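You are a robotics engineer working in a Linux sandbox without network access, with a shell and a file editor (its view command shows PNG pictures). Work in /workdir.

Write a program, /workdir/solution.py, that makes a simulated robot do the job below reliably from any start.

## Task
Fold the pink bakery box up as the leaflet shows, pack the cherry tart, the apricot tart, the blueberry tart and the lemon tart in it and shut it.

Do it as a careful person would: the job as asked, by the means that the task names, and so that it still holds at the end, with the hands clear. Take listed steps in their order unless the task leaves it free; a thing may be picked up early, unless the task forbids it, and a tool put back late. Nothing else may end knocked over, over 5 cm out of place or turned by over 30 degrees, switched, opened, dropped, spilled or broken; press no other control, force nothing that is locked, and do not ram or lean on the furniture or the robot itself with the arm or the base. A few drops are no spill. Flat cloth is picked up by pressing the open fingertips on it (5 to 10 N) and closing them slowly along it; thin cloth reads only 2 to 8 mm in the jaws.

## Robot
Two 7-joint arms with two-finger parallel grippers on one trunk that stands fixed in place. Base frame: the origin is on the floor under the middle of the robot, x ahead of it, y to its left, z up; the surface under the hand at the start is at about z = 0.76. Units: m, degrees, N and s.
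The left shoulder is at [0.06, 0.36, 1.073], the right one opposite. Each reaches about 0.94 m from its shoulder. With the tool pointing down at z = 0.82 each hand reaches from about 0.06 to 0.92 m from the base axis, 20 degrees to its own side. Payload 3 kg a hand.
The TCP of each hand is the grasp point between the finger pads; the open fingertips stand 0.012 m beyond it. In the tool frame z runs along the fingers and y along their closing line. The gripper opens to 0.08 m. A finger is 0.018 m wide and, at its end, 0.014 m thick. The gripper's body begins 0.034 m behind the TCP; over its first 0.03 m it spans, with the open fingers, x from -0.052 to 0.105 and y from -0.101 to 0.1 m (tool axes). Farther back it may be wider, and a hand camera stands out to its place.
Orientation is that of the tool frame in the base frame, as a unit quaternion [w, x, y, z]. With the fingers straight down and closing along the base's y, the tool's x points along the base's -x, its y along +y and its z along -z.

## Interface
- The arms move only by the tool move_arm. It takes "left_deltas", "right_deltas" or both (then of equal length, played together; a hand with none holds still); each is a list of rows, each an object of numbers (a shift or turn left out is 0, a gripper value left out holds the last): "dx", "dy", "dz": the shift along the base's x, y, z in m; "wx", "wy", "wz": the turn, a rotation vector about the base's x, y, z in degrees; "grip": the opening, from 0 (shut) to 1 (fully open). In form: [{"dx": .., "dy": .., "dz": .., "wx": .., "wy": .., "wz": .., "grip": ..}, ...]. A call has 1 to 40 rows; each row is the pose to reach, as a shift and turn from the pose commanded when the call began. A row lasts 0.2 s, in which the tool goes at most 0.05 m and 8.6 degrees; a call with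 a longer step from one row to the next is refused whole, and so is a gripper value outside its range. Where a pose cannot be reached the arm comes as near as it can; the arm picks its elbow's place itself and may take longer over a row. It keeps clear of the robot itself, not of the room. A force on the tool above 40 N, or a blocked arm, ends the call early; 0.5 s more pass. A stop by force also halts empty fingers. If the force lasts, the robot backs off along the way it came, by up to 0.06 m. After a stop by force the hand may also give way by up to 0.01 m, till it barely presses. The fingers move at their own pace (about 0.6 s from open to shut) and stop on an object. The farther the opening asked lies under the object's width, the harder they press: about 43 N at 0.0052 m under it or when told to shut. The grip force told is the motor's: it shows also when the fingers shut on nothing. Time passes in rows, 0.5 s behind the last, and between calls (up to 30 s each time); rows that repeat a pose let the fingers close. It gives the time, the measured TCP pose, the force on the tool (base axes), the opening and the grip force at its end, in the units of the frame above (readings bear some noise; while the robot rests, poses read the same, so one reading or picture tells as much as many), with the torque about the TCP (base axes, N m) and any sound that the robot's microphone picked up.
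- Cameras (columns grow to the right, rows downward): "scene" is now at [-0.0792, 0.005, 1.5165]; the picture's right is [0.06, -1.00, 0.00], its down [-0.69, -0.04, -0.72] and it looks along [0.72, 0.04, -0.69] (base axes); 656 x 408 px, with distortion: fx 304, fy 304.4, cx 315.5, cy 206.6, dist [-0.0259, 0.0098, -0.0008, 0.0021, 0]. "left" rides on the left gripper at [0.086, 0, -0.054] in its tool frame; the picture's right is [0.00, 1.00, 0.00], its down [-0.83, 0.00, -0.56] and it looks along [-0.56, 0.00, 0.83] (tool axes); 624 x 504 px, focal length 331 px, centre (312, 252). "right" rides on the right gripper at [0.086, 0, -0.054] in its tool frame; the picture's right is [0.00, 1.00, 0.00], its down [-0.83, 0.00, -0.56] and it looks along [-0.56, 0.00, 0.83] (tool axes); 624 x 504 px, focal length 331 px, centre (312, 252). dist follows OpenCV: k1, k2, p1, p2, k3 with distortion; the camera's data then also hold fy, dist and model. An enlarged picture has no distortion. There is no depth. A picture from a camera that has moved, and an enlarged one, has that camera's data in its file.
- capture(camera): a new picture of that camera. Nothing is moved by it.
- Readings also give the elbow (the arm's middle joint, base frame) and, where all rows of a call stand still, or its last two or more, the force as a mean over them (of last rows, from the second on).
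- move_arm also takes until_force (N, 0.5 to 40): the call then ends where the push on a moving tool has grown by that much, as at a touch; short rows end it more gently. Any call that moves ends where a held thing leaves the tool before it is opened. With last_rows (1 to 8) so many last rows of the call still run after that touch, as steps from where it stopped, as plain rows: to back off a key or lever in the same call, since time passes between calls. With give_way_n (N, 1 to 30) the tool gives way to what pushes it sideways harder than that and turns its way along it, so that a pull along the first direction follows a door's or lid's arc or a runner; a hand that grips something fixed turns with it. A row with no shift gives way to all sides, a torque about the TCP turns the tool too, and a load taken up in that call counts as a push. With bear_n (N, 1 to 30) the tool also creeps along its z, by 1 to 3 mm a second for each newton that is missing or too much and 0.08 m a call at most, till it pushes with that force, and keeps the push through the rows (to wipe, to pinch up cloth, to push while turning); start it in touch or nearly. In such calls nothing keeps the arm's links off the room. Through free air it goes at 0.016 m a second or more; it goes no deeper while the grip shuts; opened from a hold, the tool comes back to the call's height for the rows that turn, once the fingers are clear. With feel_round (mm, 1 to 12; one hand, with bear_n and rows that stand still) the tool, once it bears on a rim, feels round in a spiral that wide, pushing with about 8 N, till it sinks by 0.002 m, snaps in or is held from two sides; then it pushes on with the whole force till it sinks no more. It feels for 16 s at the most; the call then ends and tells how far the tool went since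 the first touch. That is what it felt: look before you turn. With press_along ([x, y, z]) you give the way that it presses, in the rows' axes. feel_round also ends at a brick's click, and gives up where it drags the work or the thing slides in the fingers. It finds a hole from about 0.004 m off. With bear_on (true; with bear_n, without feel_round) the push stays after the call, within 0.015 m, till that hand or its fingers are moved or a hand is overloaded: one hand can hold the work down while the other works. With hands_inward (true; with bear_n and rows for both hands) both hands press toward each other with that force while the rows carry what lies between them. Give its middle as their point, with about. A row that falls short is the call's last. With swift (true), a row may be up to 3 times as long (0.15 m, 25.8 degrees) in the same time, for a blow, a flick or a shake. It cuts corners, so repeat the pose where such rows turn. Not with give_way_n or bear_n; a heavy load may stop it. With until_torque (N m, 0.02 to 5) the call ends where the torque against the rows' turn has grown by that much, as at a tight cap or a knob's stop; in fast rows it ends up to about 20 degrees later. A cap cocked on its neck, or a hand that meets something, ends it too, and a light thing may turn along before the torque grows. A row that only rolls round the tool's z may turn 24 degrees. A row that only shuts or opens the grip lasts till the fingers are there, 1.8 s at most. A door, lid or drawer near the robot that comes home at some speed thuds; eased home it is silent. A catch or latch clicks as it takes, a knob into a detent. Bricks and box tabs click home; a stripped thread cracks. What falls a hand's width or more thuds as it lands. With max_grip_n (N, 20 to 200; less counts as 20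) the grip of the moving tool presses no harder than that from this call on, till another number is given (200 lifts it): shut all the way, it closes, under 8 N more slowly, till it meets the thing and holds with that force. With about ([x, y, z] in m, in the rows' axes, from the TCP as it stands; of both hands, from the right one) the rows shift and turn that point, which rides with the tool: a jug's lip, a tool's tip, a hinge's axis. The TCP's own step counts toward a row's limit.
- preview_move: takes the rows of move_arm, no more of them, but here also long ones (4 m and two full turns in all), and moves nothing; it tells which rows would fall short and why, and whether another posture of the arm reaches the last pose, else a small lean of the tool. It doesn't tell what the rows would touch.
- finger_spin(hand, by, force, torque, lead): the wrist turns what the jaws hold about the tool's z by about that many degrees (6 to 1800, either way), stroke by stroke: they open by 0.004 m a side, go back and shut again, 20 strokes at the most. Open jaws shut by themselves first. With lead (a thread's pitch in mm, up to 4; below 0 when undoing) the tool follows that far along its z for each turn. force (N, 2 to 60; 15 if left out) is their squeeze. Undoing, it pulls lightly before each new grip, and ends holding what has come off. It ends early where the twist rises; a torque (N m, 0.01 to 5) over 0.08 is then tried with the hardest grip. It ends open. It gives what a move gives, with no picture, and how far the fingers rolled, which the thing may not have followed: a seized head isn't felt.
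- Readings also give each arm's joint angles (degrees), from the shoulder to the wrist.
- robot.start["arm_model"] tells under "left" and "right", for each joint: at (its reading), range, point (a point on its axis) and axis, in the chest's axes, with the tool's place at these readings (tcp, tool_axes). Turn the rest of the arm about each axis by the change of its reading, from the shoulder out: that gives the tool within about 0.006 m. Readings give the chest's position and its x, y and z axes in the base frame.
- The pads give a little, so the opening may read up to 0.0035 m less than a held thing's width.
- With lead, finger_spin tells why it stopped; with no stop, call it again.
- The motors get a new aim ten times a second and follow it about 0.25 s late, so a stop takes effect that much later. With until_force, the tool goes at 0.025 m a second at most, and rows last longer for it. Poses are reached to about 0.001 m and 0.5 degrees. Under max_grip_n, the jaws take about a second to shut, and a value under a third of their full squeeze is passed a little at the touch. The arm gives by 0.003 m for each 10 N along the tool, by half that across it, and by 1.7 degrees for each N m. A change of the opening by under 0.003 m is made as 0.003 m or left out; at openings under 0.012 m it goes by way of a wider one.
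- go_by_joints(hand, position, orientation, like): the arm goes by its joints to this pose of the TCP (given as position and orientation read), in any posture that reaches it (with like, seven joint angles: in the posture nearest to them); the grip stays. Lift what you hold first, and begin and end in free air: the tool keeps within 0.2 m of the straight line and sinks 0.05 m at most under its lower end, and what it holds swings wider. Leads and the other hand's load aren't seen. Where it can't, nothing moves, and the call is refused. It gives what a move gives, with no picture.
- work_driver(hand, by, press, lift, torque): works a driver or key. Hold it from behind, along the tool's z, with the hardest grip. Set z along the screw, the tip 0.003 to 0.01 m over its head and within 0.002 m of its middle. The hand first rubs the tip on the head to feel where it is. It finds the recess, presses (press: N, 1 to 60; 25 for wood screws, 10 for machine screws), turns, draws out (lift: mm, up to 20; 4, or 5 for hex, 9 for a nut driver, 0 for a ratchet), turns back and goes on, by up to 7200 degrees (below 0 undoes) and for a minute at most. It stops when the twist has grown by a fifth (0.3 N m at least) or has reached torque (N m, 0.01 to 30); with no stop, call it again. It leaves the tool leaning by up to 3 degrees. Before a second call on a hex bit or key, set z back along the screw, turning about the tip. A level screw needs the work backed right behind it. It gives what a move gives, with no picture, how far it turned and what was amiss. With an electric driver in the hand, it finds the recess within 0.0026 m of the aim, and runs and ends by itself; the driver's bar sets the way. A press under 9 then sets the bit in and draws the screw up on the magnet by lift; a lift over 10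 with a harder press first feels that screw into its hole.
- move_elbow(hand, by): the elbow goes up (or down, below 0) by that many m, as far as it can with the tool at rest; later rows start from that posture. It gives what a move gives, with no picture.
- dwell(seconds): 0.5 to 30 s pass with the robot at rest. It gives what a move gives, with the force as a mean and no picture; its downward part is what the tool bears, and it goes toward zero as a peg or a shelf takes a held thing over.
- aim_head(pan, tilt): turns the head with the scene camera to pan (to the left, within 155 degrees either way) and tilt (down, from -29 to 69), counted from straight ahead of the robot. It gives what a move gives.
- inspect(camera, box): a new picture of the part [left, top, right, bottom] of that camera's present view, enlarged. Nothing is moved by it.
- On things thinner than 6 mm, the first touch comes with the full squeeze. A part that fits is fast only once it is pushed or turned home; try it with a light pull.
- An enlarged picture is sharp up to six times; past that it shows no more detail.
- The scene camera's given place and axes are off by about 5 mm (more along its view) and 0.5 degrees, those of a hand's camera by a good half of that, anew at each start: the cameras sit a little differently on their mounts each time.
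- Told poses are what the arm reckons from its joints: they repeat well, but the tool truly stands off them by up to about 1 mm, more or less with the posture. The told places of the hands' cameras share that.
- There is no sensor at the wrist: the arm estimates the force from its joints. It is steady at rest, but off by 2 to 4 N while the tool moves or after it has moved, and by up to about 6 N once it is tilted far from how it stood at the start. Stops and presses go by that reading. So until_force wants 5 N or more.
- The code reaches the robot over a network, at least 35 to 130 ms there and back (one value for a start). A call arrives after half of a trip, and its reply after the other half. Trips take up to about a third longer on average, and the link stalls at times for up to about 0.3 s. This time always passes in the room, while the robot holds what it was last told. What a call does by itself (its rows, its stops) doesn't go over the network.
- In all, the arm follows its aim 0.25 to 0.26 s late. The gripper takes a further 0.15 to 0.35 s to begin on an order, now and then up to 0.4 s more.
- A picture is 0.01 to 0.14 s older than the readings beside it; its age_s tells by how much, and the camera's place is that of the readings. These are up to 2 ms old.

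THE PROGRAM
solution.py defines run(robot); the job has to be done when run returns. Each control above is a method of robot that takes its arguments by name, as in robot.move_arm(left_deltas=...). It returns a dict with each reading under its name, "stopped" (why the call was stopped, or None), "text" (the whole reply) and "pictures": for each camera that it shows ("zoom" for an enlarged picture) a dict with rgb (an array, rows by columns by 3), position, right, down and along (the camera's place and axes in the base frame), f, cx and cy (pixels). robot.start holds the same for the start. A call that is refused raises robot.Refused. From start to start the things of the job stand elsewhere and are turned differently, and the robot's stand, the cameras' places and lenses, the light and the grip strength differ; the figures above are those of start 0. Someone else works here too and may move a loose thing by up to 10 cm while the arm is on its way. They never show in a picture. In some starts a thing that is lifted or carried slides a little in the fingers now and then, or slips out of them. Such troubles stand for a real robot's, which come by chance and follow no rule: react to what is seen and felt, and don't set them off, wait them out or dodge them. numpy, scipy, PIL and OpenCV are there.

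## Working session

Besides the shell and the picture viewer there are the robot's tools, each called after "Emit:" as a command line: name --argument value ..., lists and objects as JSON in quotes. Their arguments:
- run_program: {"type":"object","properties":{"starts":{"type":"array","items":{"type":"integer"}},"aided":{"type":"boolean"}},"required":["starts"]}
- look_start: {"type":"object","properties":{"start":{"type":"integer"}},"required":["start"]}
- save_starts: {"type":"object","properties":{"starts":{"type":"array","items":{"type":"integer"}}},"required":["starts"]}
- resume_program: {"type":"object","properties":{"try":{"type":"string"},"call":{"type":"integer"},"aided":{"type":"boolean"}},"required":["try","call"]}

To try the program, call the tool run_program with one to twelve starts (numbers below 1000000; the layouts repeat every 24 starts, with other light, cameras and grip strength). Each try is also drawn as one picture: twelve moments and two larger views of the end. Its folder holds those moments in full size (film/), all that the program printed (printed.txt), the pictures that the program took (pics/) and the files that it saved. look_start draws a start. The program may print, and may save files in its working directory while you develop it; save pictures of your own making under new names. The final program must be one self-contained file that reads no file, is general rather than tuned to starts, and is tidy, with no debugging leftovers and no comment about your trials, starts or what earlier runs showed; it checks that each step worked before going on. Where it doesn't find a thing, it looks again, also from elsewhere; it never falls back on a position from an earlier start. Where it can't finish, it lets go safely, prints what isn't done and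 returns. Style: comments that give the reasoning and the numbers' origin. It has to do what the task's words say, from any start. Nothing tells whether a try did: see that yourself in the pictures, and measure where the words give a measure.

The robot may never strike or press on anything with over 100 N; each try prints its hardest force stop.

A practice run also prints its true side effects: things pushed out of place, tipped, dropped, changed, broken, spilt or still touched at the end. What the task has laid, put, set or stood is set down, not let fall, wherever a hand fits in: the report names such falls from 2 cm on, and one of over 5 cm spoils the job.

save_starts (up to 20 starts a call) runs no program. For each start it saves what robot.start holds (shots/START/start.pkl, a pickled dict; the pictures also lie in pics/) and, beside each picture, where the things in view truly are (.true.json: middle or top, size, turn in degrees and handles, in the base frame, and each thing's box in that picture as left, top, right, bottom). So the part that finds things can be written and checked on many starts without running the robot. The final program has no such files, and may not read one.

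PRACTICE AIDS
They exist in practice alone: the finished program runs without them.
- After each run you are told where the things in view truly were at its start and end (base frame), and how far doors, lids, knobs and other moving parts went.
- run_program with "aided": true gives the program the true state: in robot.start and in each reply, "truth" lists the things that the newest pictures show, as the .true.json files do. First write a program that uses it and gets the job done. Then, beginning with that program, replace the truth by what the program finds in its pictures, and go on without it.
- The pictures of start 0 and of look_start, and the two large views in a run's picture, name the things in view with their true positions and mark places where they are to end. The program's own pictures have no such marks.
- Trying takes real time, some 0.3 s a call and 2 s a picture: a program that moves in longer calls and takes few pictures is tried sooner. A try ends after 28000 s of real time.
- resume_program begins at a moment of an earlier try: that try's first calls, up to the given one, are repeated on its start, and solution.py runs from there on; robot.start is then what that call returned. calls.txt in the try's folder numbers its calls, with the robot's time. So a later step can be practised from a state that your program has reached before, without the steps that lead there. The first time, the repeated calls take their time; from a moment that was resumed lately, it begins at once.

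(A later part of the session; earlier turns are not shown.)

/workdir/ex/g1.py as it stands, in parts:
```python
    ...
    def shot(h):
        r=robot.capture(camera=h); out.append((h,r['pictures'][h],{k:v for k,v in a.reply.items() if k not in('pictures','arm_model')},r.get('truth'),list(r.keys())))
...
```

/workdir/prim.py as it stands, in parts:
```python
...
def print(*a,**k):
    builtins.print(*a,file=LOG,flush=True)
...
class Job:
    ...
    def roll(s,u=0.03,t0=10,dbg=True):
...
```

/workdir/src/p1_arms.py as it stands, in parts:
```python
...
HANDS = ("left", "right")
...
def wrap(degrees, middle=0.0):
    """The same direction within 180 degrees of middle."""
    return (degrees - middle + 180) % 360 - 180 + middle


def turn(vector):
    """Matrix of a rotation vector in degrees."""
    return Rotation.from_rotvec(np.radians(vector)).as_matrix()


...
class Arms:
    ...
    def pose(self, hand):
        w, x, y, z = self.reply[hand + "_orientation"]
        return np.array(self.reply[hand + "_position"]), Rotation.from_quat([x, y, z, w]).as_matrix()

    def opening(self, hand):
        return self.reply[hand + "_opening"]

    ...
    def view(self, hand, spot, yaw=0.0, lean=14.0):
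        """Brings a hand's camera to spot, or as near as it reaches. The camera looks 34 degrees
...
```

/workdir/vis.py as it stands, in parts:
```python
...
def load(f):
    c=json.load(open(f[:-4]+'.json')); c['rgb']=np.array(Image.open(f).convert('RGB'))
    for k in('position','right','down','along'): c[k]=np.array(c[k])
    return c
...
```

```bash
cd /workdir; ls runs/053_start7 runs/053_start7/pics; cat > /tmp/v.py <<'E'
import pickle,numpy as np,cv2
from PIL import Image
ims=[]
for s in (7,22):
    v=pickle.load(open(f'/workdir/runs/053_start{s}/views.pkl','rb'))
    ims.append(np.hstack([v[i][1]['rgb'] for i in (1,3,5)]))
    print({k:(x if k!='rgb' else x.shape) for k,x in v[1][1].items()})
Image.fromarray(np.vstack(ims)).save('/tmp/m.png')
print(v[1][3])
E
python3 /tmp/v.py; cat kin.py | head -60; ls runs | tail -30
```

```text
runs/053_start7:
calls.txt
film
film.png
pics
printed.txt
solution.py
views.pkl

runs/053_start7/pics:
000_left.json
000_left.png
000_right.json
000_right.png
000_scene.json
000_scene.png
002_left.json
002_left.png
004_right.json
004_right.png
007_right.json
007_right.png
009_right.json
009_right.png
013_left.json
013_left.png
016_left.json
016_left.png
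018_left.json
018_left.png
{'position': array([ 0.6613, -0.2708,  1.1409]), 'right': array([ 0.0037,  1.    , -0.0025]), 'down': array([ 0.9399, -0.0026,  0.3412]), 'along': array([ 0.3412, -0.0037, -0.9399]), 'f': 331.1, 'cx': 312.0, 'cy': 252.0, 'age_s': 0.045, 'rgb': (504, 624, 3)}
{'position': array([ 0.6611, -0.269 ,  1.141 ]), 'right': array([ 7.0e-04,  1.0e+00, -3.8e-03]), 'down': array([9.392e-01, 7.000e-04, 3.435e-01]), 'along': array([ 0.3435, -0.0038, -0.9391]), 'f': 331.1, 'cx': 312.0, 'cy': 252.0, 'age_s': 0.017, 'rgb': (504, 624, 3)}
[{'name': 'pink bakery box', 'centre': [0.715, -0.387, 0.761], 'size': [0.183, 0.153, 0.003], 'yaw': 19.0, 'tilt': 0, 'foot_top_z': [0.76, 0.763]}, {'name': 'cherry tart', 'centre': [0.711, 0.047, 0.774], 'size': [0.05, 0.049, 0.02], 'yaw': 106.0, 'tilt': 0, 'foot_top_z': [0.764, 0.784]}, {'name': 'pink bakery box inside', 'top': [0.715, -0.385, 0.763], 'size': [0.156, 0.116], 'yaw': 19.0}, {'name': 'apricot tart', 'centre': [0.687, 0.131, 0.774], 'size': [0.05, 0.049, 0.02], 'yaw': 129.0, 'tilt': 0, 'foot_top_z': [0.764, 0.784]}, {'name': 'blueberry tart', 'centre': [0.78, 0.067, 0.774], 'size': [0.05, 0.049, 0.02], 'yaw': 152.0, 'tilt': 0, 'foot_top_z': [0.764, 0.784]}, {'name': 'lemon tart', 'centre': [0.756, 0.152, 0.774], 'size': [0.05, 0.049, 0.02], 'yaw': 175.0, 'tilt': 0, 'foot_top_z': [0.764, 0.784]}, {'name': 'measure button', 'centre': [0.657, 0.297, 0.789], 'handles': [[0.657, 0.297, 0.79]], 'moves': 'slides', 'axis': [0.0, 0.0, -1.0], 'now': -0.0, 'shut_open': [0.0, 0.003]}, {'name': 'laser measure', 'centre': [0.675, 0.3, 0.773], 'size': [0.09, 0.044, 0.027], 'yaw': 8.0, 'tilt': 0, 'foot_top_z': [0.76, 0.787]}, {'name': 'tin tart tray', 'centre': [0.733, 0.099, 0.766], 'size': [0.19, 0.145, 0.012], 'yaw': 106.0, 'tilt':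 0, 'foot_top_z': [0.76, 0.772]}, {'name': 'pink bakery box back wall', 'centre': [0.682, -0.29, 0.761], 'moves': 'turns', 'axis': [0.95, 0.32, 0.0], 'pivot': [0.691, -0.314, 0.761], 'now': -0.0, 'shut_open': [90.0, 0.0]}, {'name': 'pink bakery box right back ear', 'centre': [0.793, -0.252, 0.761], 'handles': [[0.782, -0.233, 0.761]], 'moves': 'turns', 'axis': [0.95, 0.32, 0.0], 'pivot': [0.803, -0.279, 0.761], 'now': 0.0, 'shut_open': [90.0, 0.0]}, {'name': 'glass water bottle', 'centre': [0.985, 0.215, 0.912], 'size': [0.086, 0.086, 0.305], 'yaw': 20.0, 'tilt': 0, 'foot_top_z': [0.76, 1.065]}, {'name': 'pink bakery box lid', 'centre': [0.651, -0.198, 0.761], 'moves': 'turns', 'axis': [0.95, 0.32, 0.0], 'pivot': [0.674, -0.266, 0.761], 'now': -0.0, 'shut_open': [90.0, 0.0]}, {'name': 'pink bakery box right lid wing', 'centre': [0.751, -0.161, 0.761], 'handles': [[0.761, -0.144, 0.761]], 'moves': 'turns', 'axis': [0.32, -0.95, 0.0], 'pivot': [0.733, -0.17, 0.761], 'now': 0.0, 'shut_open': [90.0, 0.0]}, {'name': 'pink bakery box right side', 'centre': [0.826, -0.349, 0.761], 'moves': 'turns', 'axis': [0.32, -0.95, 0.0], 'pivot': [0.802, -0.357, 0.761], 'now': 0.0, 'shut_open': [90.0, 0.0]}, {'name': 'pink bakery box left back ear', 'centre': [0.572, -0.328, 0.761], 'handles': [[0.574, -0.304, 0.761]], 'moves': 'turns', 'axis': [0.95, 0.32, 0.0], 'pivot': [0.58, -0.355, 0.761], 'now': 0.0, 'shut_open': [90.0, 0.0]}]
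import numpy as np, pickle
from scipy.spatial.transform import Rotation as Rot
def rv(v): return Rot.from_rotvec(np.radians(v)).as_matrix()
DOWN=np.diag([-1.,1,-1])
class Arm:
    def __init__(s,start,h):
        m=start['arm_model'][h]; s.at=np.radians(m['at']); s.lo,s.hi=np.radians(m['range']).T
        s.pt=np.array(m['point'])+np.array(start['chest position']); s.ax=np.array(m['axis']); s.ax/=np.linalg.norm(s.ax,axis=1)[:,None]
        s.tcp=np.array(m['tcp'])+np.array(start['chest position']); s.R=Rot.from_matrix(np.array(m['tool_axes']).T).as_matrix()
        s.K=[np.array([[0,-a[2],a[1]],[a[2],0,-a[0]],[-a[1],a[0],0]]) for a in s.ax]; s.K2=[k@k for k in s.K]
    def fk(s,q):
        R=np.eye(3); t=np.zeros(3); P=np.empty((7,3)); A=np.empty((7,3))
        for i in range(7):
            P[i]=R@s.pt[i]+t; A[i]=R@s.ax[i]; d=q[i]-s.at[i]
            Ri=np.eye(3)+np.sin(d)*s.K[i]+(1-np.cos(d))*s.K2[i]
            t=t+R@(s.pt[i]-Ri@s.pt[i]); R=R@Ri
        return R@s.tcp+t,R@s.R,P,A
    def ik(s,p,R,q,it=60,margin=0.05,ref=None):
        q=q.copy()
        for _ in range(it):
            p0,R0,P,A=s.fk(q); E=R@R0.T
            w=Rot.from_matrix(E).as_rotvec()
            e=np.r_[p-p0,0.3*w]
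            if np.abs(e).max()<2e-4 and ref is None: break
            J=np.vstack([np.cross(A,p0-P).T,0.3*A.T])
            free=np.ones(7,bool)
            for _ in range(2):
                Jf=J*free; Ji=Jf.T@np.linalg.inv(Jf@Jf.T+3e-4*np.eye(6)); dq=Ji@e
                if ref is not None: dq+= (np.eye(7)-Ji@Jf)@((ref-q)*free)*0.2
                bad=((q+dq>s.hi-margin)&(dq>0))|((q+dq<s.lo+margin)&(dq<0))
                if not (bad&((q>s.hi-margin-1e-6)|(q<s.lo+margin+1e-6))).any(): break
                free&=~bad
            dq*=min(1,0.4/np.abs(dq).max()); q=np.clip(q+dq,s.lo+margin,s.hi-margin)
        p0,R0,P,A=s.fk(q)
        return q,np.linalg.norm(p-p0)+0.3*np.linalg.norm(Rot.from_matrix(R@R0.T).as_rotvec())
if __name__=='__main__':
    st=pickle.load(open('shots/0/start.pkl','rb')); a=Arm(st,'right'); l=Arm(st,'left')
    print(a.fk(np.radians([13.6, 46.0, 4.2, 46.7, 7.7, 119.8, 19.1]))[:2])
    # left arm reach at the table for tilts
    for tilt in (0,20,40,55):
        out=[]
        for x in (0.55,0.6,0.65,0.7,0.75):
            y=0.1
            while True:
                d=np.array([x-0.06,y-0.36,0]); az=np.degrees(np.arctan2(d[1],d[0]))
                q,e=l.ik(np.array([x,y,0.775]),rv([0,0,az])@rv([0,-tilt,0])@DOWN,np.radians([-az,60,0,70,0,50,0]),it=100)
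                if e>1e-3: break
                y-=0.01
            out.append(round(y+0.01,2))
        print(tilt,out)
027_start16
028_start18
029_start0
030_start0
031_start0
032_start0
033_start0
034_start0
035_start0
036_start0
037_start0
038_start0
039_start0
040_start0
041_start0
042_start0
043_start0
044_start0
045_start0
046_start0
047_start0
048_start0
049_start0
050_start0
051_start0
052_start0
053_start10
053_start19
053_start22
053_start7
```

View /tmp/m.png

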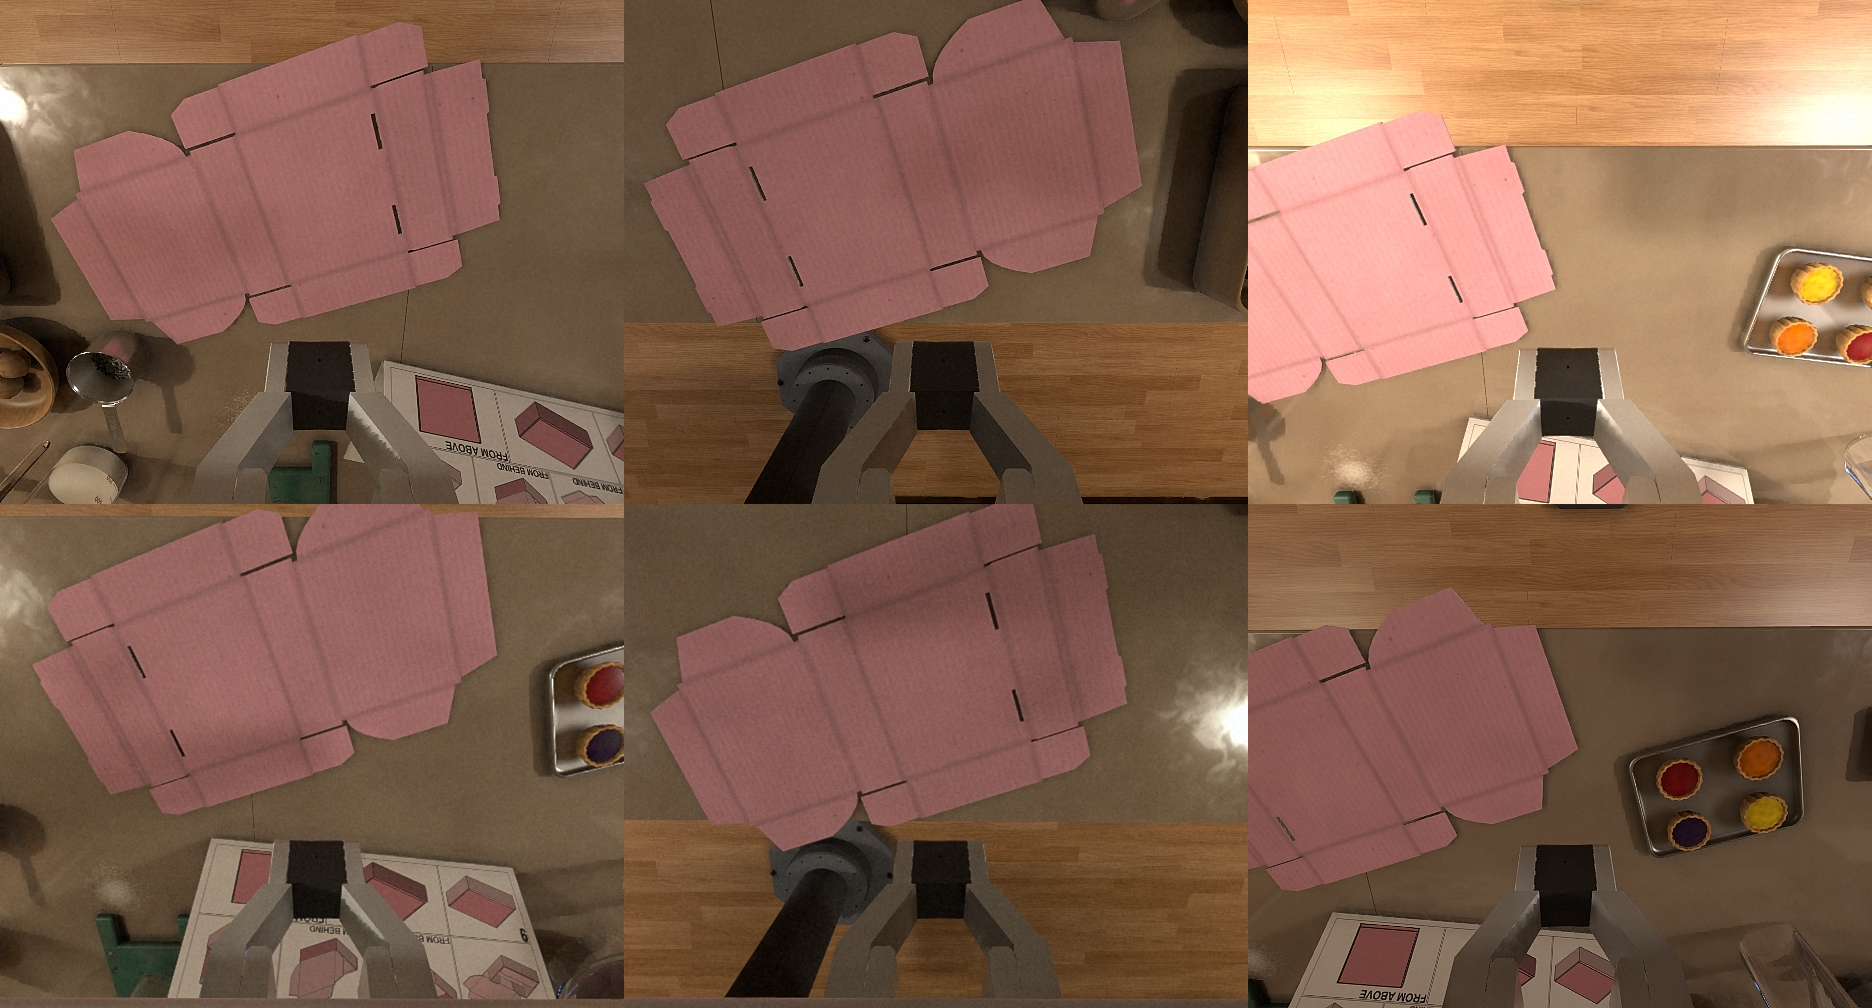

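```bash
cd /workdir; cat > src/p2_eyes.py <<'E'
# The blank, measured in pictures of it. u runs across it and v from its front to its lid,
# both from the middle of the base.
TABLE = 0.76
CARD = 0.003
LEVEL = TABLE + 0.0013        # the creases lie in the middle of the card
SIDE, END = 0.0915, 0.0765    # the base's creases
EAR = 0.0733                  # the ears' creases
WALL = 0.0512                 # height of a wall
LID = 0.1431                  # from the lid's crease to the flap's
WING = 0.087                  # the wings' creases
LEFT, RIGHT, FRONT, BACK = -1, 1, -1, 1


def both_halves(half):
    return half + [(-u, v) for u, v in reversed(half)]


def panel_table():
    """Name -> (parent, a point of its crease, the way out from the crease, outline)."""
    top, lid = -END - WALL, END + WALL
    panels = {
        "base": (None, (0, 0), (0, 1), both_halves([(SIDE, -END), (SIDE, END)])),
        "front": ("base", (0, -END), (0, -1), both_halves([(0.0925, -END), (0.0925, top)])),
        "top": ("front", (0, top), (0, -1), both_halves([(0.0925, top), (0.0925, -0.1345)])),
        "inner": ("top", (0, -0.1345), (0, -1), both_halves([(0.088, -0.1345), (0.085, -0.1855)])),
        "back": ("base", (0, END), (0, 1), both_halves([(0.091, END), (0.091, lid)])),
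        "lid": ("back", (0, lid), (0, 1), both_halves([(WING, lid), (WING, lid + LID)])),
        "flap": ("lid", (0, lid + LID), (0, 1), both_halves([(0.081, lid + LID), (0.070, 0.313)])),
    }
    wing = [(0.007, 0), (0.008, 0.008), (0.0125, 0.017), (0.022, 0.025), (0.034, 0.033),
            (0.052, 0.043), (0.12, 0.043), (0.1355, 0)]
    ear = [(0.0945, EAR), (0.0945, 0.133), (0.130, 0.133), (0.1405, 0.113), (0.1405, EAR)]
    for s in (LEFT, RIGHT):
        side = [(SIDE, -0.075), (SIDE + 0.051, -0.075), (SIDE + 0.051, 0.075), (SIDE, 0.075)]
        panels["side", s] = ("base", (s * SIDE, 0), (s, 0), [(s * u, v) for u, v in side])
        panels["wing", s] = ("lid", (s * WING, 0), (s, 0), [(s * (WING + u), lid + v) for v, u in wing])
        for e in (FRONT, BACK):
            panels["ear", s, e] = (("side", s), (0, e * EAR), (0, e), [(s * u, e * v) for u, v in ear])
    return {name: (parent, np.append(crease, 0.0), np.append(out, 0.0), np.pad(outline, ((0, 0), (0, 1))))
            for name, (parent, crease, out, outline) in panels.items()}


PANELS = panel_table()


def rim_points():
    """Points every 6 mm along all outlines: their panels' numbers, places and directions."""
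    found = []
    for number, (*_, outline) in enumerate(PANELS.values()):
        for a, b in zip(outline, np.roll(outline, -1, 0)):
            length = np.linalg.norm(b - a)
            count = max(1, int(length / 0.006))
            found += [(number, a + (b - a) * (k + 0.5) / count, (b - a) / length) for k in range(count)]
    return map(np.array, zip(*found))


RIM_PANEL, RIM, RIM_WAY = rim_points()


class Box(dict):
    """Where the box is ("x", "y", "yaw") and how far each panel is folded."""

    def but(self, changes):
        return Box({**self, **changes})

    @property
    def axes(self):
        return turn(Z * self["yaw"])

    def at(self, u, v, height=0.0):
        return np.array([self["x"], self["y"], LEVEL]) + self.axes @ [u, v, height]

    def frames(self):
        """For each panel the turn and shift that take it from the flat blank to where it is."""
        frames = {"base": (self.axes, self.at(0, 0))}
        for name, (parent, crease, out, _) in PANELS.items():
            if parent:
                axes, origin = frames[parent]
                fold = turn(np.cross(out, Z) * self[name])
                frames[name] = axes @ fold, origin + axes @ (crease - fold @ crease)
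        return frames

    def outlines(self):
        return [PANELS[name][3] @ axes.T + origin for name, (axes, origin) in self.frames().items()]

    def rim(self):
        """The rim points, their directions and their panels' normals."""
        axes, origins = (np.array(part)[RIM_PANEL] for part in zip(*self.frames().values()))
        return np.einsum("nij,nj->ni", axes, RIM) + origins, np.einsum("nij,nj->ni", axes, RIM_WAY), axes[:, :, 2]


def sample(image, pixels, border=0.0):
    return cv2.remap(image, pixels.astype(np.float32), None, cv2.INTER_LINEAR, borderValue=border)


class Picture:
    """A hand camera's picture with its pinkness (1 card, 0 anything else) and what the robot hides."""

    def __init__(self, shot, mount, robot_parts):
        self.rgb, self.mount, self.f = shot["rgb"], mount, shot["f"]
        self.place = np.array(shot["position"])
        self.axes = np.array([shot["right"], shot["down"], shot["along"]])
        self.centre = np.array([shot["cx"], shot["cy"]])
        # Logarithms make light and shade drop out and a colour cast a mere offset.
        self.log = np.log(self.rgb.astype(np.float32) + 10)
        self.open = 1 - self.cover([cv2.convexHull(self.project(part).astype(np.float32))[:, 0]
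                                    for part in robot_parts]).astype(np.float32)
        pink = cv2.GaussianBlur(self.log @ np.float32([1, -2, 1]), (0, 0), 0.7)
        levels = np.array([-0.12, 0.35])   # table and card under white light
        seen = pink[self.open > 0][::7]
        for _ in range(4):
            groups = seen[seen < levels.mean()], seen[seen >= levels.mean()]
            levels = [np.median(group) if len(group) > 300 else level for group, level in zip(groups, levels)]
            levels = np.array([levels[0], max(levels[1], levels[0] + 0.25)])
        self.pink = np.clip((pink - levels[0]) / (levels[1] - levels[0]), 0, 1).astype(np.float32)

    def project(self, points, mount=None):
        """Pixels of points. The mount is how far the camera is shifted and turned from its data."""
        mount = self.mount if mount is None else mount
        local = ((points - self.place) @ self.axes.T - mount[:3]) @ turn(mount[3:])
        return self.centre + self.f * local[..., :2] / np.maximum(local[..., 2:], 0.01)

    def cover(self, polygons):
        mask = np.zeros(self.rgb.shape[:2], np.uint8)
        for polygon in polygons:
            cv2.fillPoly(mask, [np.round(polygon * 16).astype(np.int32)], 1, shift=4)
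        return mask

    def shadow(self, box):
        return self.cover(map(self.project, box.outlines()))

    def plan(self, image, middle, half, step):
        """An image as seen from straight above at the height of middle: rows along x, columns along y."""
        offsets = np.arange(-round(half / step), round(half / step) + 1) * step
        points = middle + offsets[:, None, None] * X + offsets[None, :, None] * Y
        return sample(image, self.project(points)), points

    def agreement(self, box):
        """How much more pink than not there is where the box would be, in pixels."""
        return float(((2 * self.pink - 1) * self.open)[self.shadow(box) > 0].sum())

    def edges(self, box, reach):
        """Looks up to reach pixels across the box's contour for the step from card to no card.
        Gives the rim points that found it, their outward directions, the pixels where they belong,
        and how many had a clear view."""
        points, ways, normals = box.rim()
        pixels = self.project(points)
        way = self.project(points + 1e-3 * ways) - pixels
        out = way[:, ::-1] * [1, -1] / np.linalg.norm(way, axis=1, keepdims=True)
        shadow = self.shadow(box).astype(np.float32)
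        probe = sample(shadow, pixels[:, None] + np.array([-6, -3, -2, 2, 3, 6])[:, None] * out[:, None])
        ahead, behind = probe[:, 3:].mean(1), probe[:, :3].mean(1)
        out[ahead > behind] *= -1
        # The card's thickness moves the contour outward from the middle plane's.
        bulge = abs(((self.project(points + CARD / 2 * normals) - pixels) * out).sum(1))
        offsets = np.arange(-reach - 3, reach + 3.1, 0.5)
        lines = pixels[:, None] + (bulge[:, None] + offsets)[..., None] * out[:, None]
        clear = (abs(ahead - behind) > 0.9) & (sample(self.open, lines).min(1) > 0.99)
        pink = sample(self.pink, lines)
        steps = np.lib.stride_tricks.sliding_window_view(pink, 13, 1) @ np.sign(np.arange(6, -7, -1)) / 6
        best = np.argmax(steps - 0.2 * abs(offsets[6:-6]) / reach, 1)
        rows = np.arange(len(best))
        found = np.flatnonzero(clear & (steps[rows, best] > 0.5))
        window = pink[rows[:, None], best[:, None] + np.arange(13)][found]
        inside, outside = window[:, :2].mean(1), window[:, -2:].mean(1)
        filled = (window.mean(1) - outside) / np.maximum(inside - outside, 0.3)
        exact = offsets[6:-6][best[found]] + (filled - 0.5) * 6.5
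        return found, out[found], pixels[found] + exact[:, None] * out[found], clear.sum()


def search(picture, box, middle, turns):
    """Slides and turns the box's contour over the pink of a picture, in steps of 4 mm."""
    step, half = 0.004, 0.36
    vote = np.where(picture.pink > 0.5, 1, -0.4).astype(np.float32) * picture.open
    field, points = picture.plan(vote, middle, half + 0.24, step)
    # The walls are drawn where this camera would see them on the table.
    eye = picture.place
    flat = [eye + (outline - eye) * (eye[2] - LEVEL) / (eye[2] - outline[:, 2:]) - box.at(0, 0)
            for outline in box.outlines()]
    best = (-np.inf,)
    for by in turns:
        shape = np.zeros((2 * round(half / step) + 1,) * 2, np.uint8)
        for outline in flat:
            cells = ((outline @ turn(Z * by).T)[:, 1::-1] + half) / step
            cv2.fillPoly(shape, [np.round(cells * 16).astype(np.int32)], 1, shift=4)
        template = 2.0 * shape - cv2.dilate(shape, np.ones((9, 9), np.uint8))
        scores = cv2.matchTemplate(field, template.astype(np.float32), cv2.TM_CCORR)
        row, column = np.unravel_index(scores.argmax(), scores.shape)
        x, y, _ = points[row + len(shape) // 2, column + len(shape) // 2]
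        best = max(best, (scores.max(), x, y, wrap(box["yaw"] + by)))
    return box.but(dict(zip(("x", "y", "yaw"), best[1:])))


def fit(pictures, box, leeway, mounts=(), reaches=(12, 8, 5, 3, 3)):
    """Draws the box's contour onto the pink's by robust least squares. leeway tells which of the
    box's numbers may change, and by how much. The given camera mounts are corrected as well.
    Returns the box and the share of its contour that lies within 1.5 pixels of an edge."""
    mount_leeway = [0.003] * 3 + [0.3] * 3    # as the cameras' data state
    scale = np.array([*leeway.values()] + mount_leeway * len(mounts))
    start = np.concatenate([[box[name] for name in leeway], *mounts])

    def settle(change):
        values = start + change * scale
        for k, mount in enumerate(mounts):
            mount[:] = values[len(leeway) + 6 * k:][:6]
        return box.but(dict(zip(leeway, values)))

    def misses(change, edges):
        points = settle(change).rim()[0]
        return np.concatenate([((picture.project(points[found]) - goal) * out).sum(1)
                               for picture, (found, out, goal, _) in zip(pictures, edges)])

    change = np.zeros(len(scale))
    for reach in reaches:
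        edges = [picture.edges(settle(change), reach) for picture in pictures]
        miss = misses(change, edges)
        slope = np.array([(misses(change + 0.01 * unit, edges) - miss) / 0.01 for unit in np.eye(len(scale))])
        step = np.zeros(len(scale))
        for _ in range(5):
            # Neighbouring points err alike, so each counts as if it were good to 2 pixels only.
            weighted = slope * 0.25 / (1 + ((miss + step @ slope) / (reach / 4)) ** 2)
            step = -np.linalg.solve(weighted @ slope.T + np.eye(len(scale)), weighted @ miss + change)
        change += step
    support = (abs(misses(change, edges)) < 1.5).sum() / max(100, sum(edge[3] for edge in edges))
    return settle(change), support
E
cat > /tmp/t1.py <<'E'
import pickle,sys,time
exec(open('/workdir/src/p1_arms.py').read()); exec(open('/workdir/src/p2_eyes.py').read())
from PIL import Image
np.set_printoptions(precision=4,suppress=True,linewidth=200)
def parts(rd,h):
    w,x,y,z=rd[h+'_orientation']; R=Rotation.from_quat([x,y,z,w]).as_matrix(); p=np.array(rd[h+'_position']); g=rd[h+'_opening']/2
    return [p+np.array([(a*0.012,s*b,c) for a in(-1,1) for b,c in((g-.002,.014),(g+.016,.014),(g-.002,-.034),(g+.032,-.034))])@R.T for s in(-1,1)]
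def draw(p,box):
    im=cv2.resize(p.rgb,None,fx=2,fy=2,interpolation=cv2.INTER_CUBIC); im[cv2.resize(p.open,None,fx=2,fy=2)<.5]//=2
    for o in box.outlines(): cv2.polylines(im,[np.round((p.project(o)*2+.5)*16).astype(np.int32)],True,(0,255,0),1,cv2.LINE_AA,shift=4)
    return im
flat=Box({**dict.fromkeys(PANELS,0.),'x':.7,'y':-.3,'yaw':0.})
if __name__=='__main__':
  RES=[]
  for s in(7,10,19,22):
    v=pickle.load(open(f'/workdir/runs/053_start{s}/views.pkl','rb')); M={h:np.zeros(6) for h in HANDS}
    t0=time.time(); P=[Picture(x[1],M[x[0]],parts(x[2],x[0])) for x in v[1:6]]
    T=[x for x in v[1][3] if x['name']=='pink bakery box'][0]
    b=search(P[0],flat,flat.at(0,0),range(0,360,5)); t1=time.time()
    print(s,T['centre'],T['yaw'],'coarse',b['x'],b['y'],b['yaw'],round(t1-t0,2))
    L={'x':.02,'y':.02,'yaw':5}
    f=lambda b,su:print('   ',round(b['x'],4),round(b['y'],4),round(b['yaw'],2),round(su,2))
    for p in P: f(*fit([p],b,L))
    t1=time.time(); b,su=fit(P,b,L,list(M.values())); f(b,su); print(M,time.time()-t1)
    for p in P:
        f(*fit([p],b,L))
        found,out,goal,n=p.edges(b,4); pts,ways,_=b.rim(); px=p.project(pts[found]); nn=np.cross(ways[found],Z)
        k=((p.project(pts[found]+1e-3*nn)-px)*out).sum(1); d=((goal-px)*out).sum(1)/abs(k)
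        RES+=list(zip(found,d))
    if s==7: Image.fromarray(np.hstack([draw(P[0],b)[:800],draw(P[4],b)[:800,:700]])).save('/tmp/m.png')
  RES=np.array(RES); names=list(PANELS); last=None
  for i in range(len(RIM)):
    d=RES[RES[:,0]==i,1]
    if len(d)>3:
        key=(RIM_PANEL[i],tuple(np.round(RIM_WAY[i],2)))
        if key!=last: print('\n',names[RIM_PANEL[i]],RIM[i][:2],end=': ')
        last=key; print('%.1f'%np.median(d),end=' ')
E
python3 /tmp/t1.py
```

```text
7 [0.735, -0.255, 0.761] -163.0 coarse 0.732 -0.256 -165.0 0.3
    0.7292 -0.2559 -162.73 0.45
    0.7332 -0.2612 -162.67 0.57
    0.7421 -0.2555 -163.02 0.43
    0.7359 -0.2541 -162.83 0.74
    0.7319 -0.2576 -162.52 0.48
    0.7355 -0.2566 -162.69 0.93
{'left': array([-0.0009,  0.0017,  0.0047,  0.0142,  0.2244,  0.0263]), 'right': array([-0.0019,  0.0031,  0.0062, -0.1252,  0.1276, -0.0751])} 0.1270763874053955
    0.7356 -0.2568 -162.72 0.94
    0.7354 -0.2566 -162.66 0.98
    0.7356 -0.2566 -162.7 0.92
    0.7353 -0.2564 -162.66 0.95
    0.7352 -0.2557 -162.71 0.93
10 [0.747, -0.36, 0.761] -3.0 coarse 0.748 -0.356 0.0 0.27
    0.7444 -0.3539 -2.48 0.84
    0.7422 -0.3649 -2.59 0.95
    0.7507 -0.3655 -2.51 0.86
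    0.7483 -0.3589 -2.46 0.89
    0.7462 -0.358 -2.61 0.95
    0.7474 -0.3607 -2.6 0.92
{'left': array([-0.0002, -0.0003,  0.0021, -0.1878, -0.0737, -0.0391]), 'right': array([-0.0032,  0.0016,  0.0035, -0.0703, -0.2964, -0.0696])} 0.13704848289489746
    0.7475 -0.3605 -2.59 0.92
    0.7475 -0.3617 -2.64 1.0
    0.7473 -0.3608 -2.6 0.91
    0.7471 -0.3606 -2.6 0.95
    0.7475 -0.3586 -2.61 0.93
19 [0.768, -0.326, 0.761] 153.0 coarse 0.764 -0.324 155.0 0.22
    0.7646 -0.3245 153.66 0.97
    0.7678 -0.3301 153.51 0.94
    0.7713 -0.327 153.74 0.91
    0.7648 -0.3252 153.63 0.56
    0.7666 -0.3261 153.69 0.89
    0.7682 -0.3257 153.64 0.94
{'left': array([ 0.0006,  0.0004, -0.0039, -0.1472,  0.1536,  0.0504]), 'right': array([ 0.0005,  0.0024,  0.0019, -0.1295, -0.1533, -0.0673])} 0.13386058807373047
    0.7684 -0.3251 153.66 0.9
    0.7686 -0.326 153.54 0.97
    0.7679 -0.3258 153.71 0.91
    0.7681 -0.3257 153.6 0.9
    0.7684 -0.3253 153.63 0.98
22 [0.715, -0.387, 0.761] 19.0 coarse 0.716 -0.384 20.0 0.22
    0.7154 -0.3867 18.73 0.47
    0.7153 -0.3857 18.55 0.49
    0.7169 -0.3913 18.6 0.56
    0.7172 -0.3864 19.2 0.99
    0.7158 -0.3843 19.06 0.96
    0.7158 -0.3863 19.06 0.94
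{'left': array([-0.0009,  0.0008, -0.0012,  0.0733, -0.0823,  0.0457]), 'right': array([-0.0013,  0.0019, -0.0046, -0.0076,  0.0879, -0.4269])} 0.13872528076171875
    0.7159 -0.3863 19.04 0.94
    0.716 -0.387 19.03 0.95
    0.7157 -0.3863 19.01 0.9
    0.7157 -0.3863 19.17 0.96
    0.7157 -0.3859 19.07 0.95

 inner [ 0.0878 -0.1377]: 0.5 0.5 0.5 0.6 0.5 0.5 0.6 0.4 
 inner [ 0.082  -0.1855]: -1.9 -1.9 -1.7 0.8 0.8 0.8 0.8 0.9 -0.3 -2.0 -2.4 -2.1 -2.1 -2.1 -2.1 -2.1 -2.2 -2.1 -2.1 -0.5 0.5 0.7 0.7 0.7 0.6 -2.0 -2.1 -2.2 
 inner [-0.0852 -0.1823]: 0.5 0.8 0.8 0.8 0.9 0.7 0.8 0.7 
 lid [0.087  0.1308]: 1.5 0.8 
 lid [0.0839 0.2708]: 0.2 0.4 
 lid [-0.087   0.2677]: 0.9 1.6 
 flap [0.0802 0.2738]: 1.1 1.0 1.0 0.8 0.8 0.6 0.4 
 flap [0.067 0.313]: 0.0 0.1 0.2 0.2 0.1 0.1 0.1 0.1 0.2 0.1 0.2 0.1 0.2 0.2 0.2 0.2 0.2 0.3 0.2 0.2 0.2 0.1 0.1 
 flap [-0.0708  0.31  ]: 0.4 0.5 0.7 0.8 0.9 0.9 1.2 
 ('side', -1) [-0.1425 -0.072 ]: -0.6 -0.2 -0.1 -0.1 -0.1 -0.1 -0.1 -0.1 -0.0 -0.0 -0.1 -0.1 -0.1 -0.1 0.0 -0.1 -0.1 -0.0 -0.1 -0.1 -0.1 -0.1 -0.1 -0.1 -0.3 
 ('wing', -1) [-0.091   0.1352]: 0.6 
 ('wing', -1) [-0.106   0.1426]: -0.3 -0.1 
 ('wing', -1) [-0.114   0.1527]: 0.2 0.1 
 ('wing', -1) [-0.1217  0.1647]: 0.1 -0.1 -0.2 
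 ('wing', -1) [-0.13    0.1828]: -0.1 0.0 0.0 0.0 0.0 -0.0 0.0 0.1 0.0 -0.0 -0.0 
 ('wing', -1) [-0.1269  0.2488]: -0.3 -0.1 -0.2 0.1 0.2 0.4 0.6 
 ('ear', -1, -1) [-0.098 -0.133]: 0.1 0.1 0.1 0.1 0.1 
 ('ear', -1, -1) [-0.1318 -0.1297]: 0.3 0.1 0.1 
 ('ear', -1, -1) [-0.1405 -0.1097]: -0.0 0.0 -0.0 0.0 -0.1 -0.1 
 ('ear', -1, 1) [-0.1052  0.133 ]: -0.9 -1.1 -1.1 -1.2 
 ('ear', -1, 1) [-0.1318  0.1297]: -0.2 -0.2 -0.4 
 ('ear', -1, 1) [-0.1405  0.1097]: 0.1 0.1 0.0 0.0 -0.1 0.2 
 ('side', 1) [ 0.1425 -0.072 ]: -0.3 -0.1 -0.1 -0.0 -0.1 -0.1 -0.1 -0.1 -0.0 -0.1 -0.1 -0.1 -0.1 -0.1 -0.1 -0.0 -0.0 -0.0 -0.1 -0.0 -0.1 -0.1 -0.1 -0.1 -0.3 
 ('wing', 1) [0.091  0.1352]: 0.3 
 ('wing', 1) [0.106  0.1426]: -0.0 0.1 
 ('wing', 1) [0.114  0.1527]: 0.1 0.1 
 ('wing', 1) [0.1217 0.1647]: 0.2 -0.0 -0.3 
 ('wing', 1) [0.13   0.1828]: 0.0 0.0 0.0 0.0 0.0 -0.0 -0.1 0.0 0.0 -0.0 -0.1 
 ('wing', 1) [0.1269 0.2488]: -0.6 -0.3 -0.1 0.1 0.3 0.3 0.7 
 ('ear', 1, -1) [ 0.098 -0.133]: 0.2 0.2 0.3 0.2 0.2 
 ('ear', 1, -1) [ 0.1318 -0.1297]: 0.3 0.0 0.0 
 ('ear', 1, -1) [ 0.1405 -0.1097]: -0.1 -0.0 0.0 -0.1 -0.1 -0.0 
 ('ear', 1, 1) [0.1052 0.133 ]: -1.2 -1.0 -1.1 -1.3 
 ('ear', 1, 1) [0.1318 0.1297]: -0.2 -0.2 -0.4 
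 ('ear', 1, 1) [0.1405 0.1097]: 0.0 0.1 0.1 -0.0 0.0 0.0 
```

View /tmp/m.png

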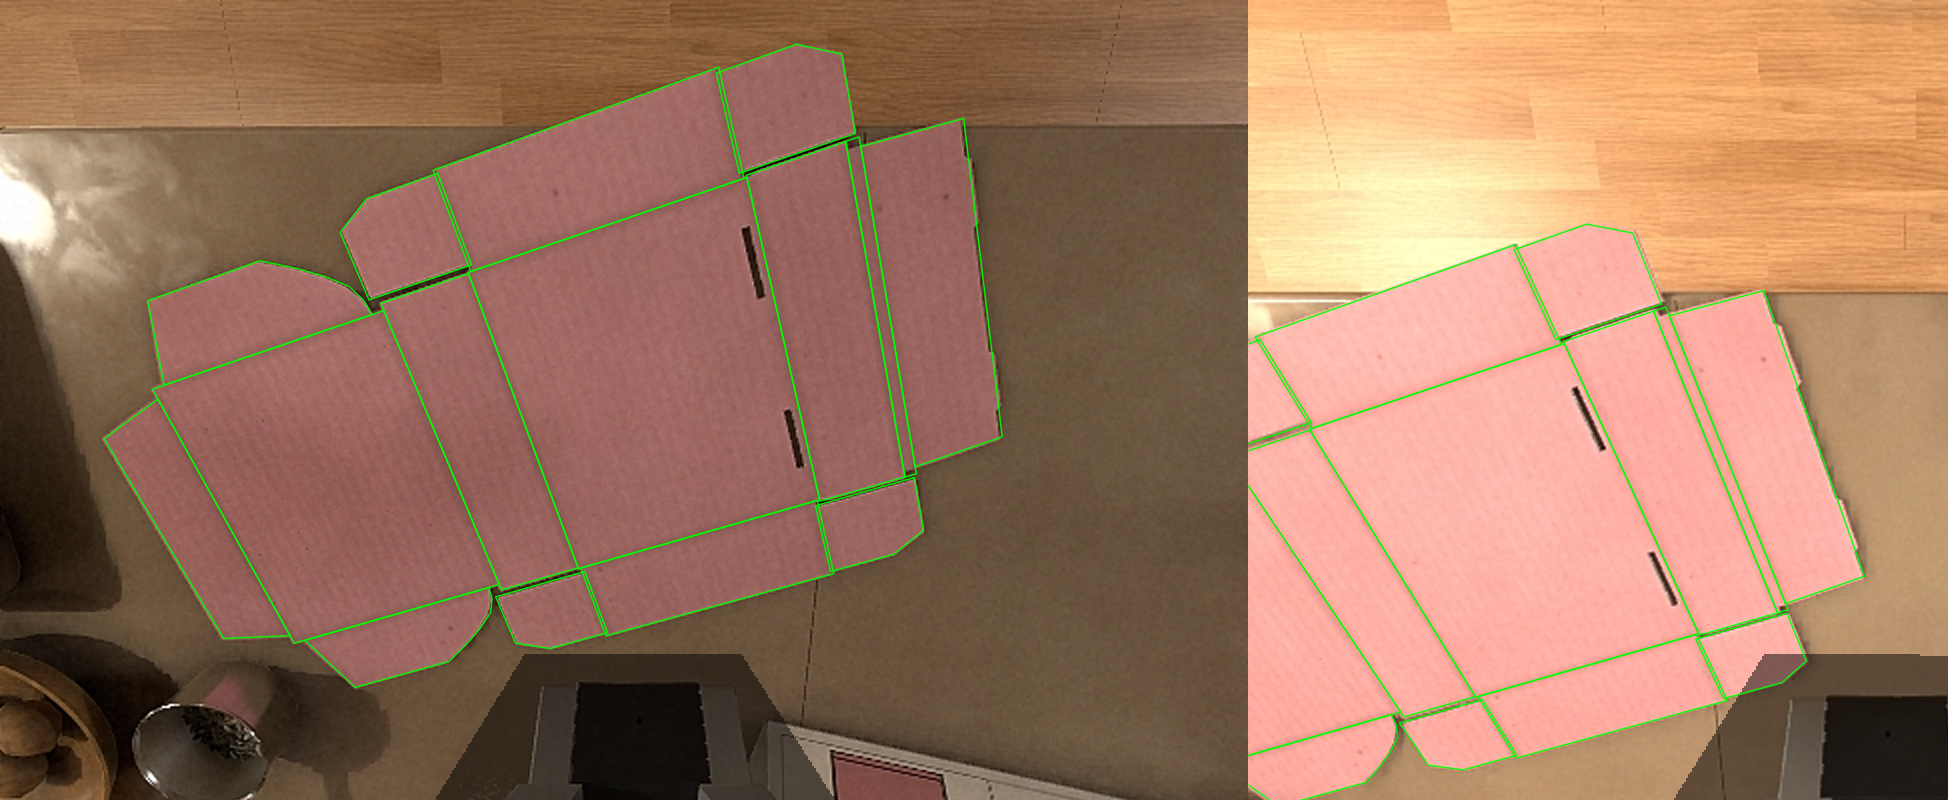

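```bash
cd /workdir; python3 - <<'E'
import re
s=open('src/p2_eyes.py').read()
s=s.replace('''both_halves([(0.088, -0.1345), (0.085, -0.1855)])),''','''both_halves(inner)),''')
s=s.replace('''    panels = {
        "base"''','''    inner = [(0.0885, -0.1345), (0.0858, -0.1836), (0.067, -0.1836), (0.065, -0.1863),
             (0.034, -0.1863), (0.032, -0.1836)]
    panels = {
        "base"''')
s=s.replace("[(0.081, lid + LID), (0.070, 0.313)]","[(0.082, lid + LID), (0.0704, 0.313)]")
s=s.replace("(0.0945, 0.133), (0.130, 0.133)","(0.0945, 0.1326), (0.130, 0.1326)")
open('src/p2_eyes.py','w').write(s)
E
ls shots/0 shots/0/pics; python3 - <<'E'
import numpy as np,cv2
from PIL import Image
rows=[]
for r in range(4):
    rows.append(np.hstack([cv2.resize(np.array(Image.open(f'/workdir/shots/{r*6+c}/pics/000_scene.png').convert('RGB'))[60:330,120:540],(330,212),interpolation=cv2.INTER_AREA) for c in range(6)]))
Image.fromarray(np.vstack(rows)).save('/tmp/m.png')
E
```

```text
shots/0:
pics
start.pkl

shots/0/pics:
000_left.json
000_left.png
000_left.true.json
000_right.json
000_right.png
000_right.true.json
000_scene.json
000_scene.png
000_scene.true.json
```

View /tmp/m.png

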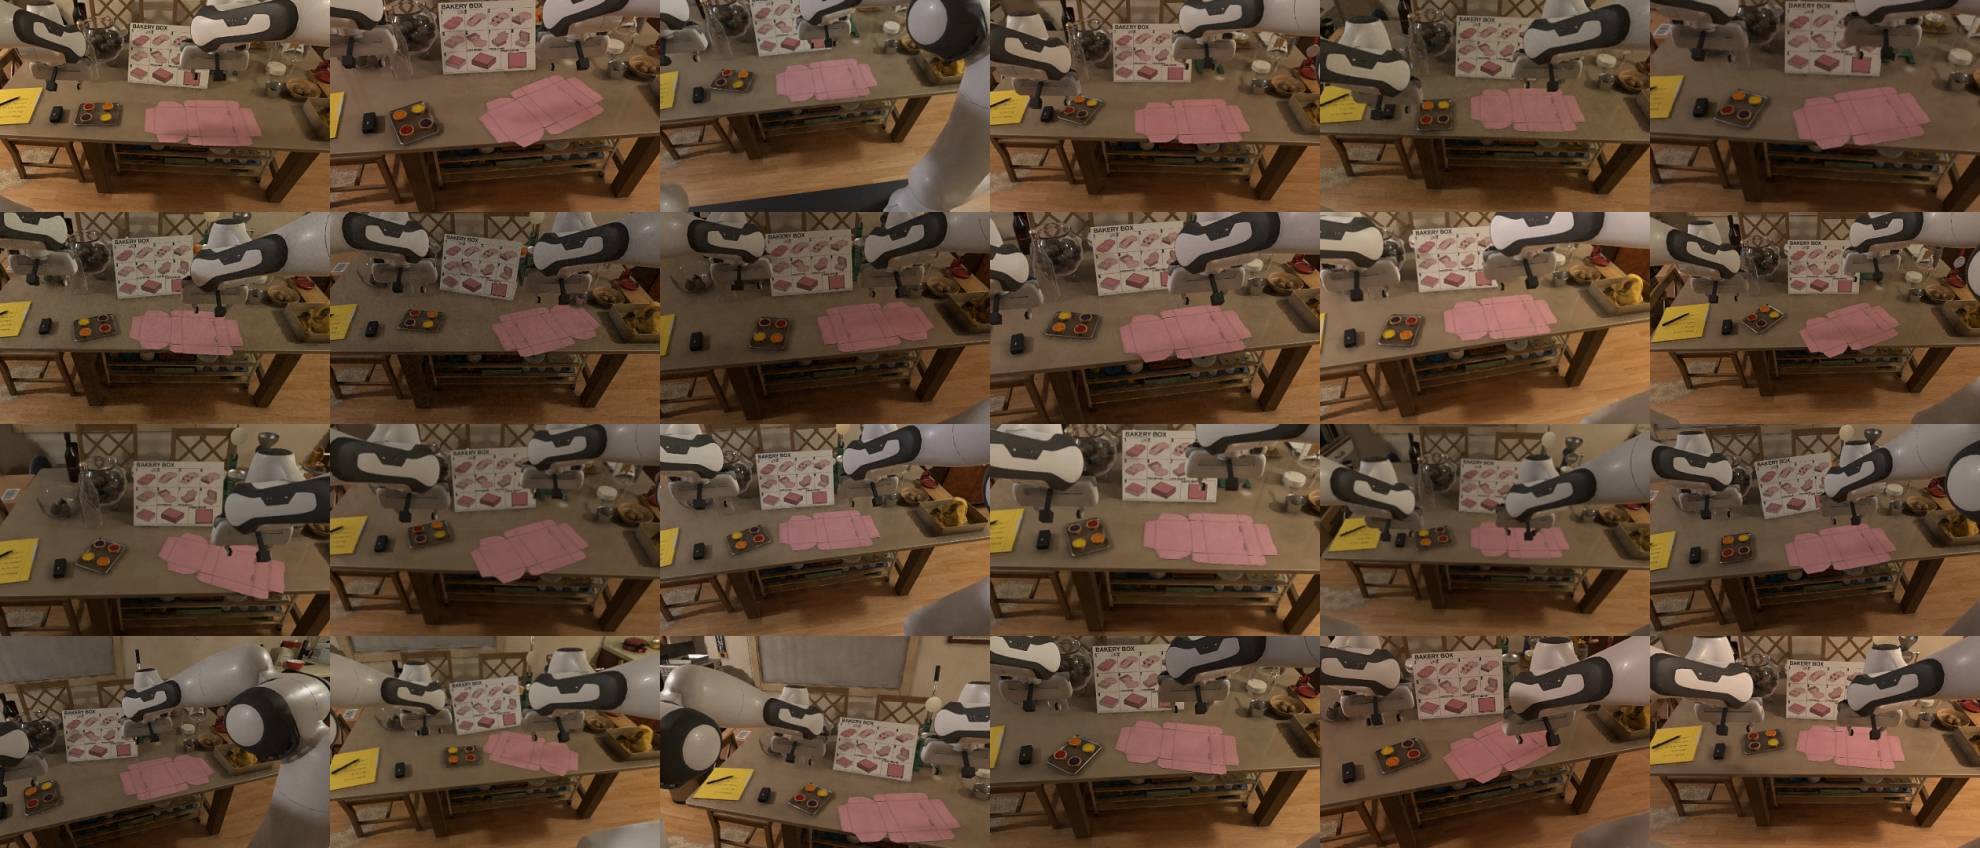

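```bash
cd /workdir; cat > /tmp/t2.py <<'E'
exec(open('/tmp/t1.py').read().split("if __name__")[0])
import json
def allviews():
    for s in(7,10,19,22):
        v=pickle.load(open(f'/workdir/runs/053_start{s}/views.pkl','rb'))
        for i,x in enumerate(v): yield (s,i),Picture(x[1],np.zeros(6),parts(x[2],x[0])),x[3]
    for s in range(24):
        st=pickle.load(open(f'/workdir/shots/{s}/start.pkl','rb'))
        T=json.load(open(f'/workdir/shots/{s}/pics/000_scene.true.json')); T=T['things'] if isinstance(T,dict) else T
        for h in HANDS: yield (s,h),Picture(st['pictures'][h],np.zeros(6),parts(st,h)),T
if __name__=='__main__':
  S={}; tiles=[]
  for k,p,T in allviews():
    for t in T:
        if t['name'].endswith(' tart'):
            c=np.array([*t['centre'][:2],0.782]); im,pts=p.plan(p.log,c,0.04,0.001); op,_=p.plan(p.open,c,0.04,0.001)
            if op.min()<.9: continue
            r=np.linalg.norm(pts-c,axis=2); f=lambda m:np.median(np.c_[im[m]@[1,-1,0],im[m]@[0,1,-1],im[m].mean(1)],0)
            S.setdefault(t['name'],[]).append(f(r<.012)); S.setdefault('rim',[]).append(f((r>.021)&(r<.024)))
            tiles.append(p.plan(p.rgb,c,0.04,0.0007)[0])
  for k,v in S.items(): v=np.array(v); print(k,len(v),np.percentile(v,[0,10,50,90,100],axis=0).T.round(2).tolist())
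  n=len(tiles)//16*16; Image.fromarray(np.vstack([np.hstack(tiles[i:i+16]) for i in range(0,min(n,96),16)])).save('/tmp/m.png')
E
python3 /tmp/t2.py
```

```text
cherry tart 37 [[1.12, 1.15, 1.3, 1.41, 1.48], [0.0, 0.05, 0.1, 0.16, 0.2], [3.47, 3.52, 3.76, 3.94, 4.4]]
rim 136 [[0.22, 0.31, 0.38, 0.42, 0.46], [0.26, 0.42, 0.55, 0.7, 0.83], [3.67, 4.04, 4.38, 4.66, 5.15]]
apricot tart 35 [[0.56, 0.64, 0.7, 0.74, 0.75], [1.17, 1.32, 1.52, 1.62, 1.76], [3.89, 3.97, 4.11, 4.49, 4.74]]
blueberry tart 33 [[0.33, 0.36, 0.4, 0.45, 0.47], [-0.4, -0.36, -0.3, -0.21, -0.18], [3.46, 3.51, 3.69, 3.83, 4.31]]
lemon tart 31 [[0.08, 0.21, 0.26, 0.28, 0.3], [1.34, 1.54, 1.67, 1.75, 1.76], [4.16, 4.25, 4.38, 4.56, 4.98]]
```

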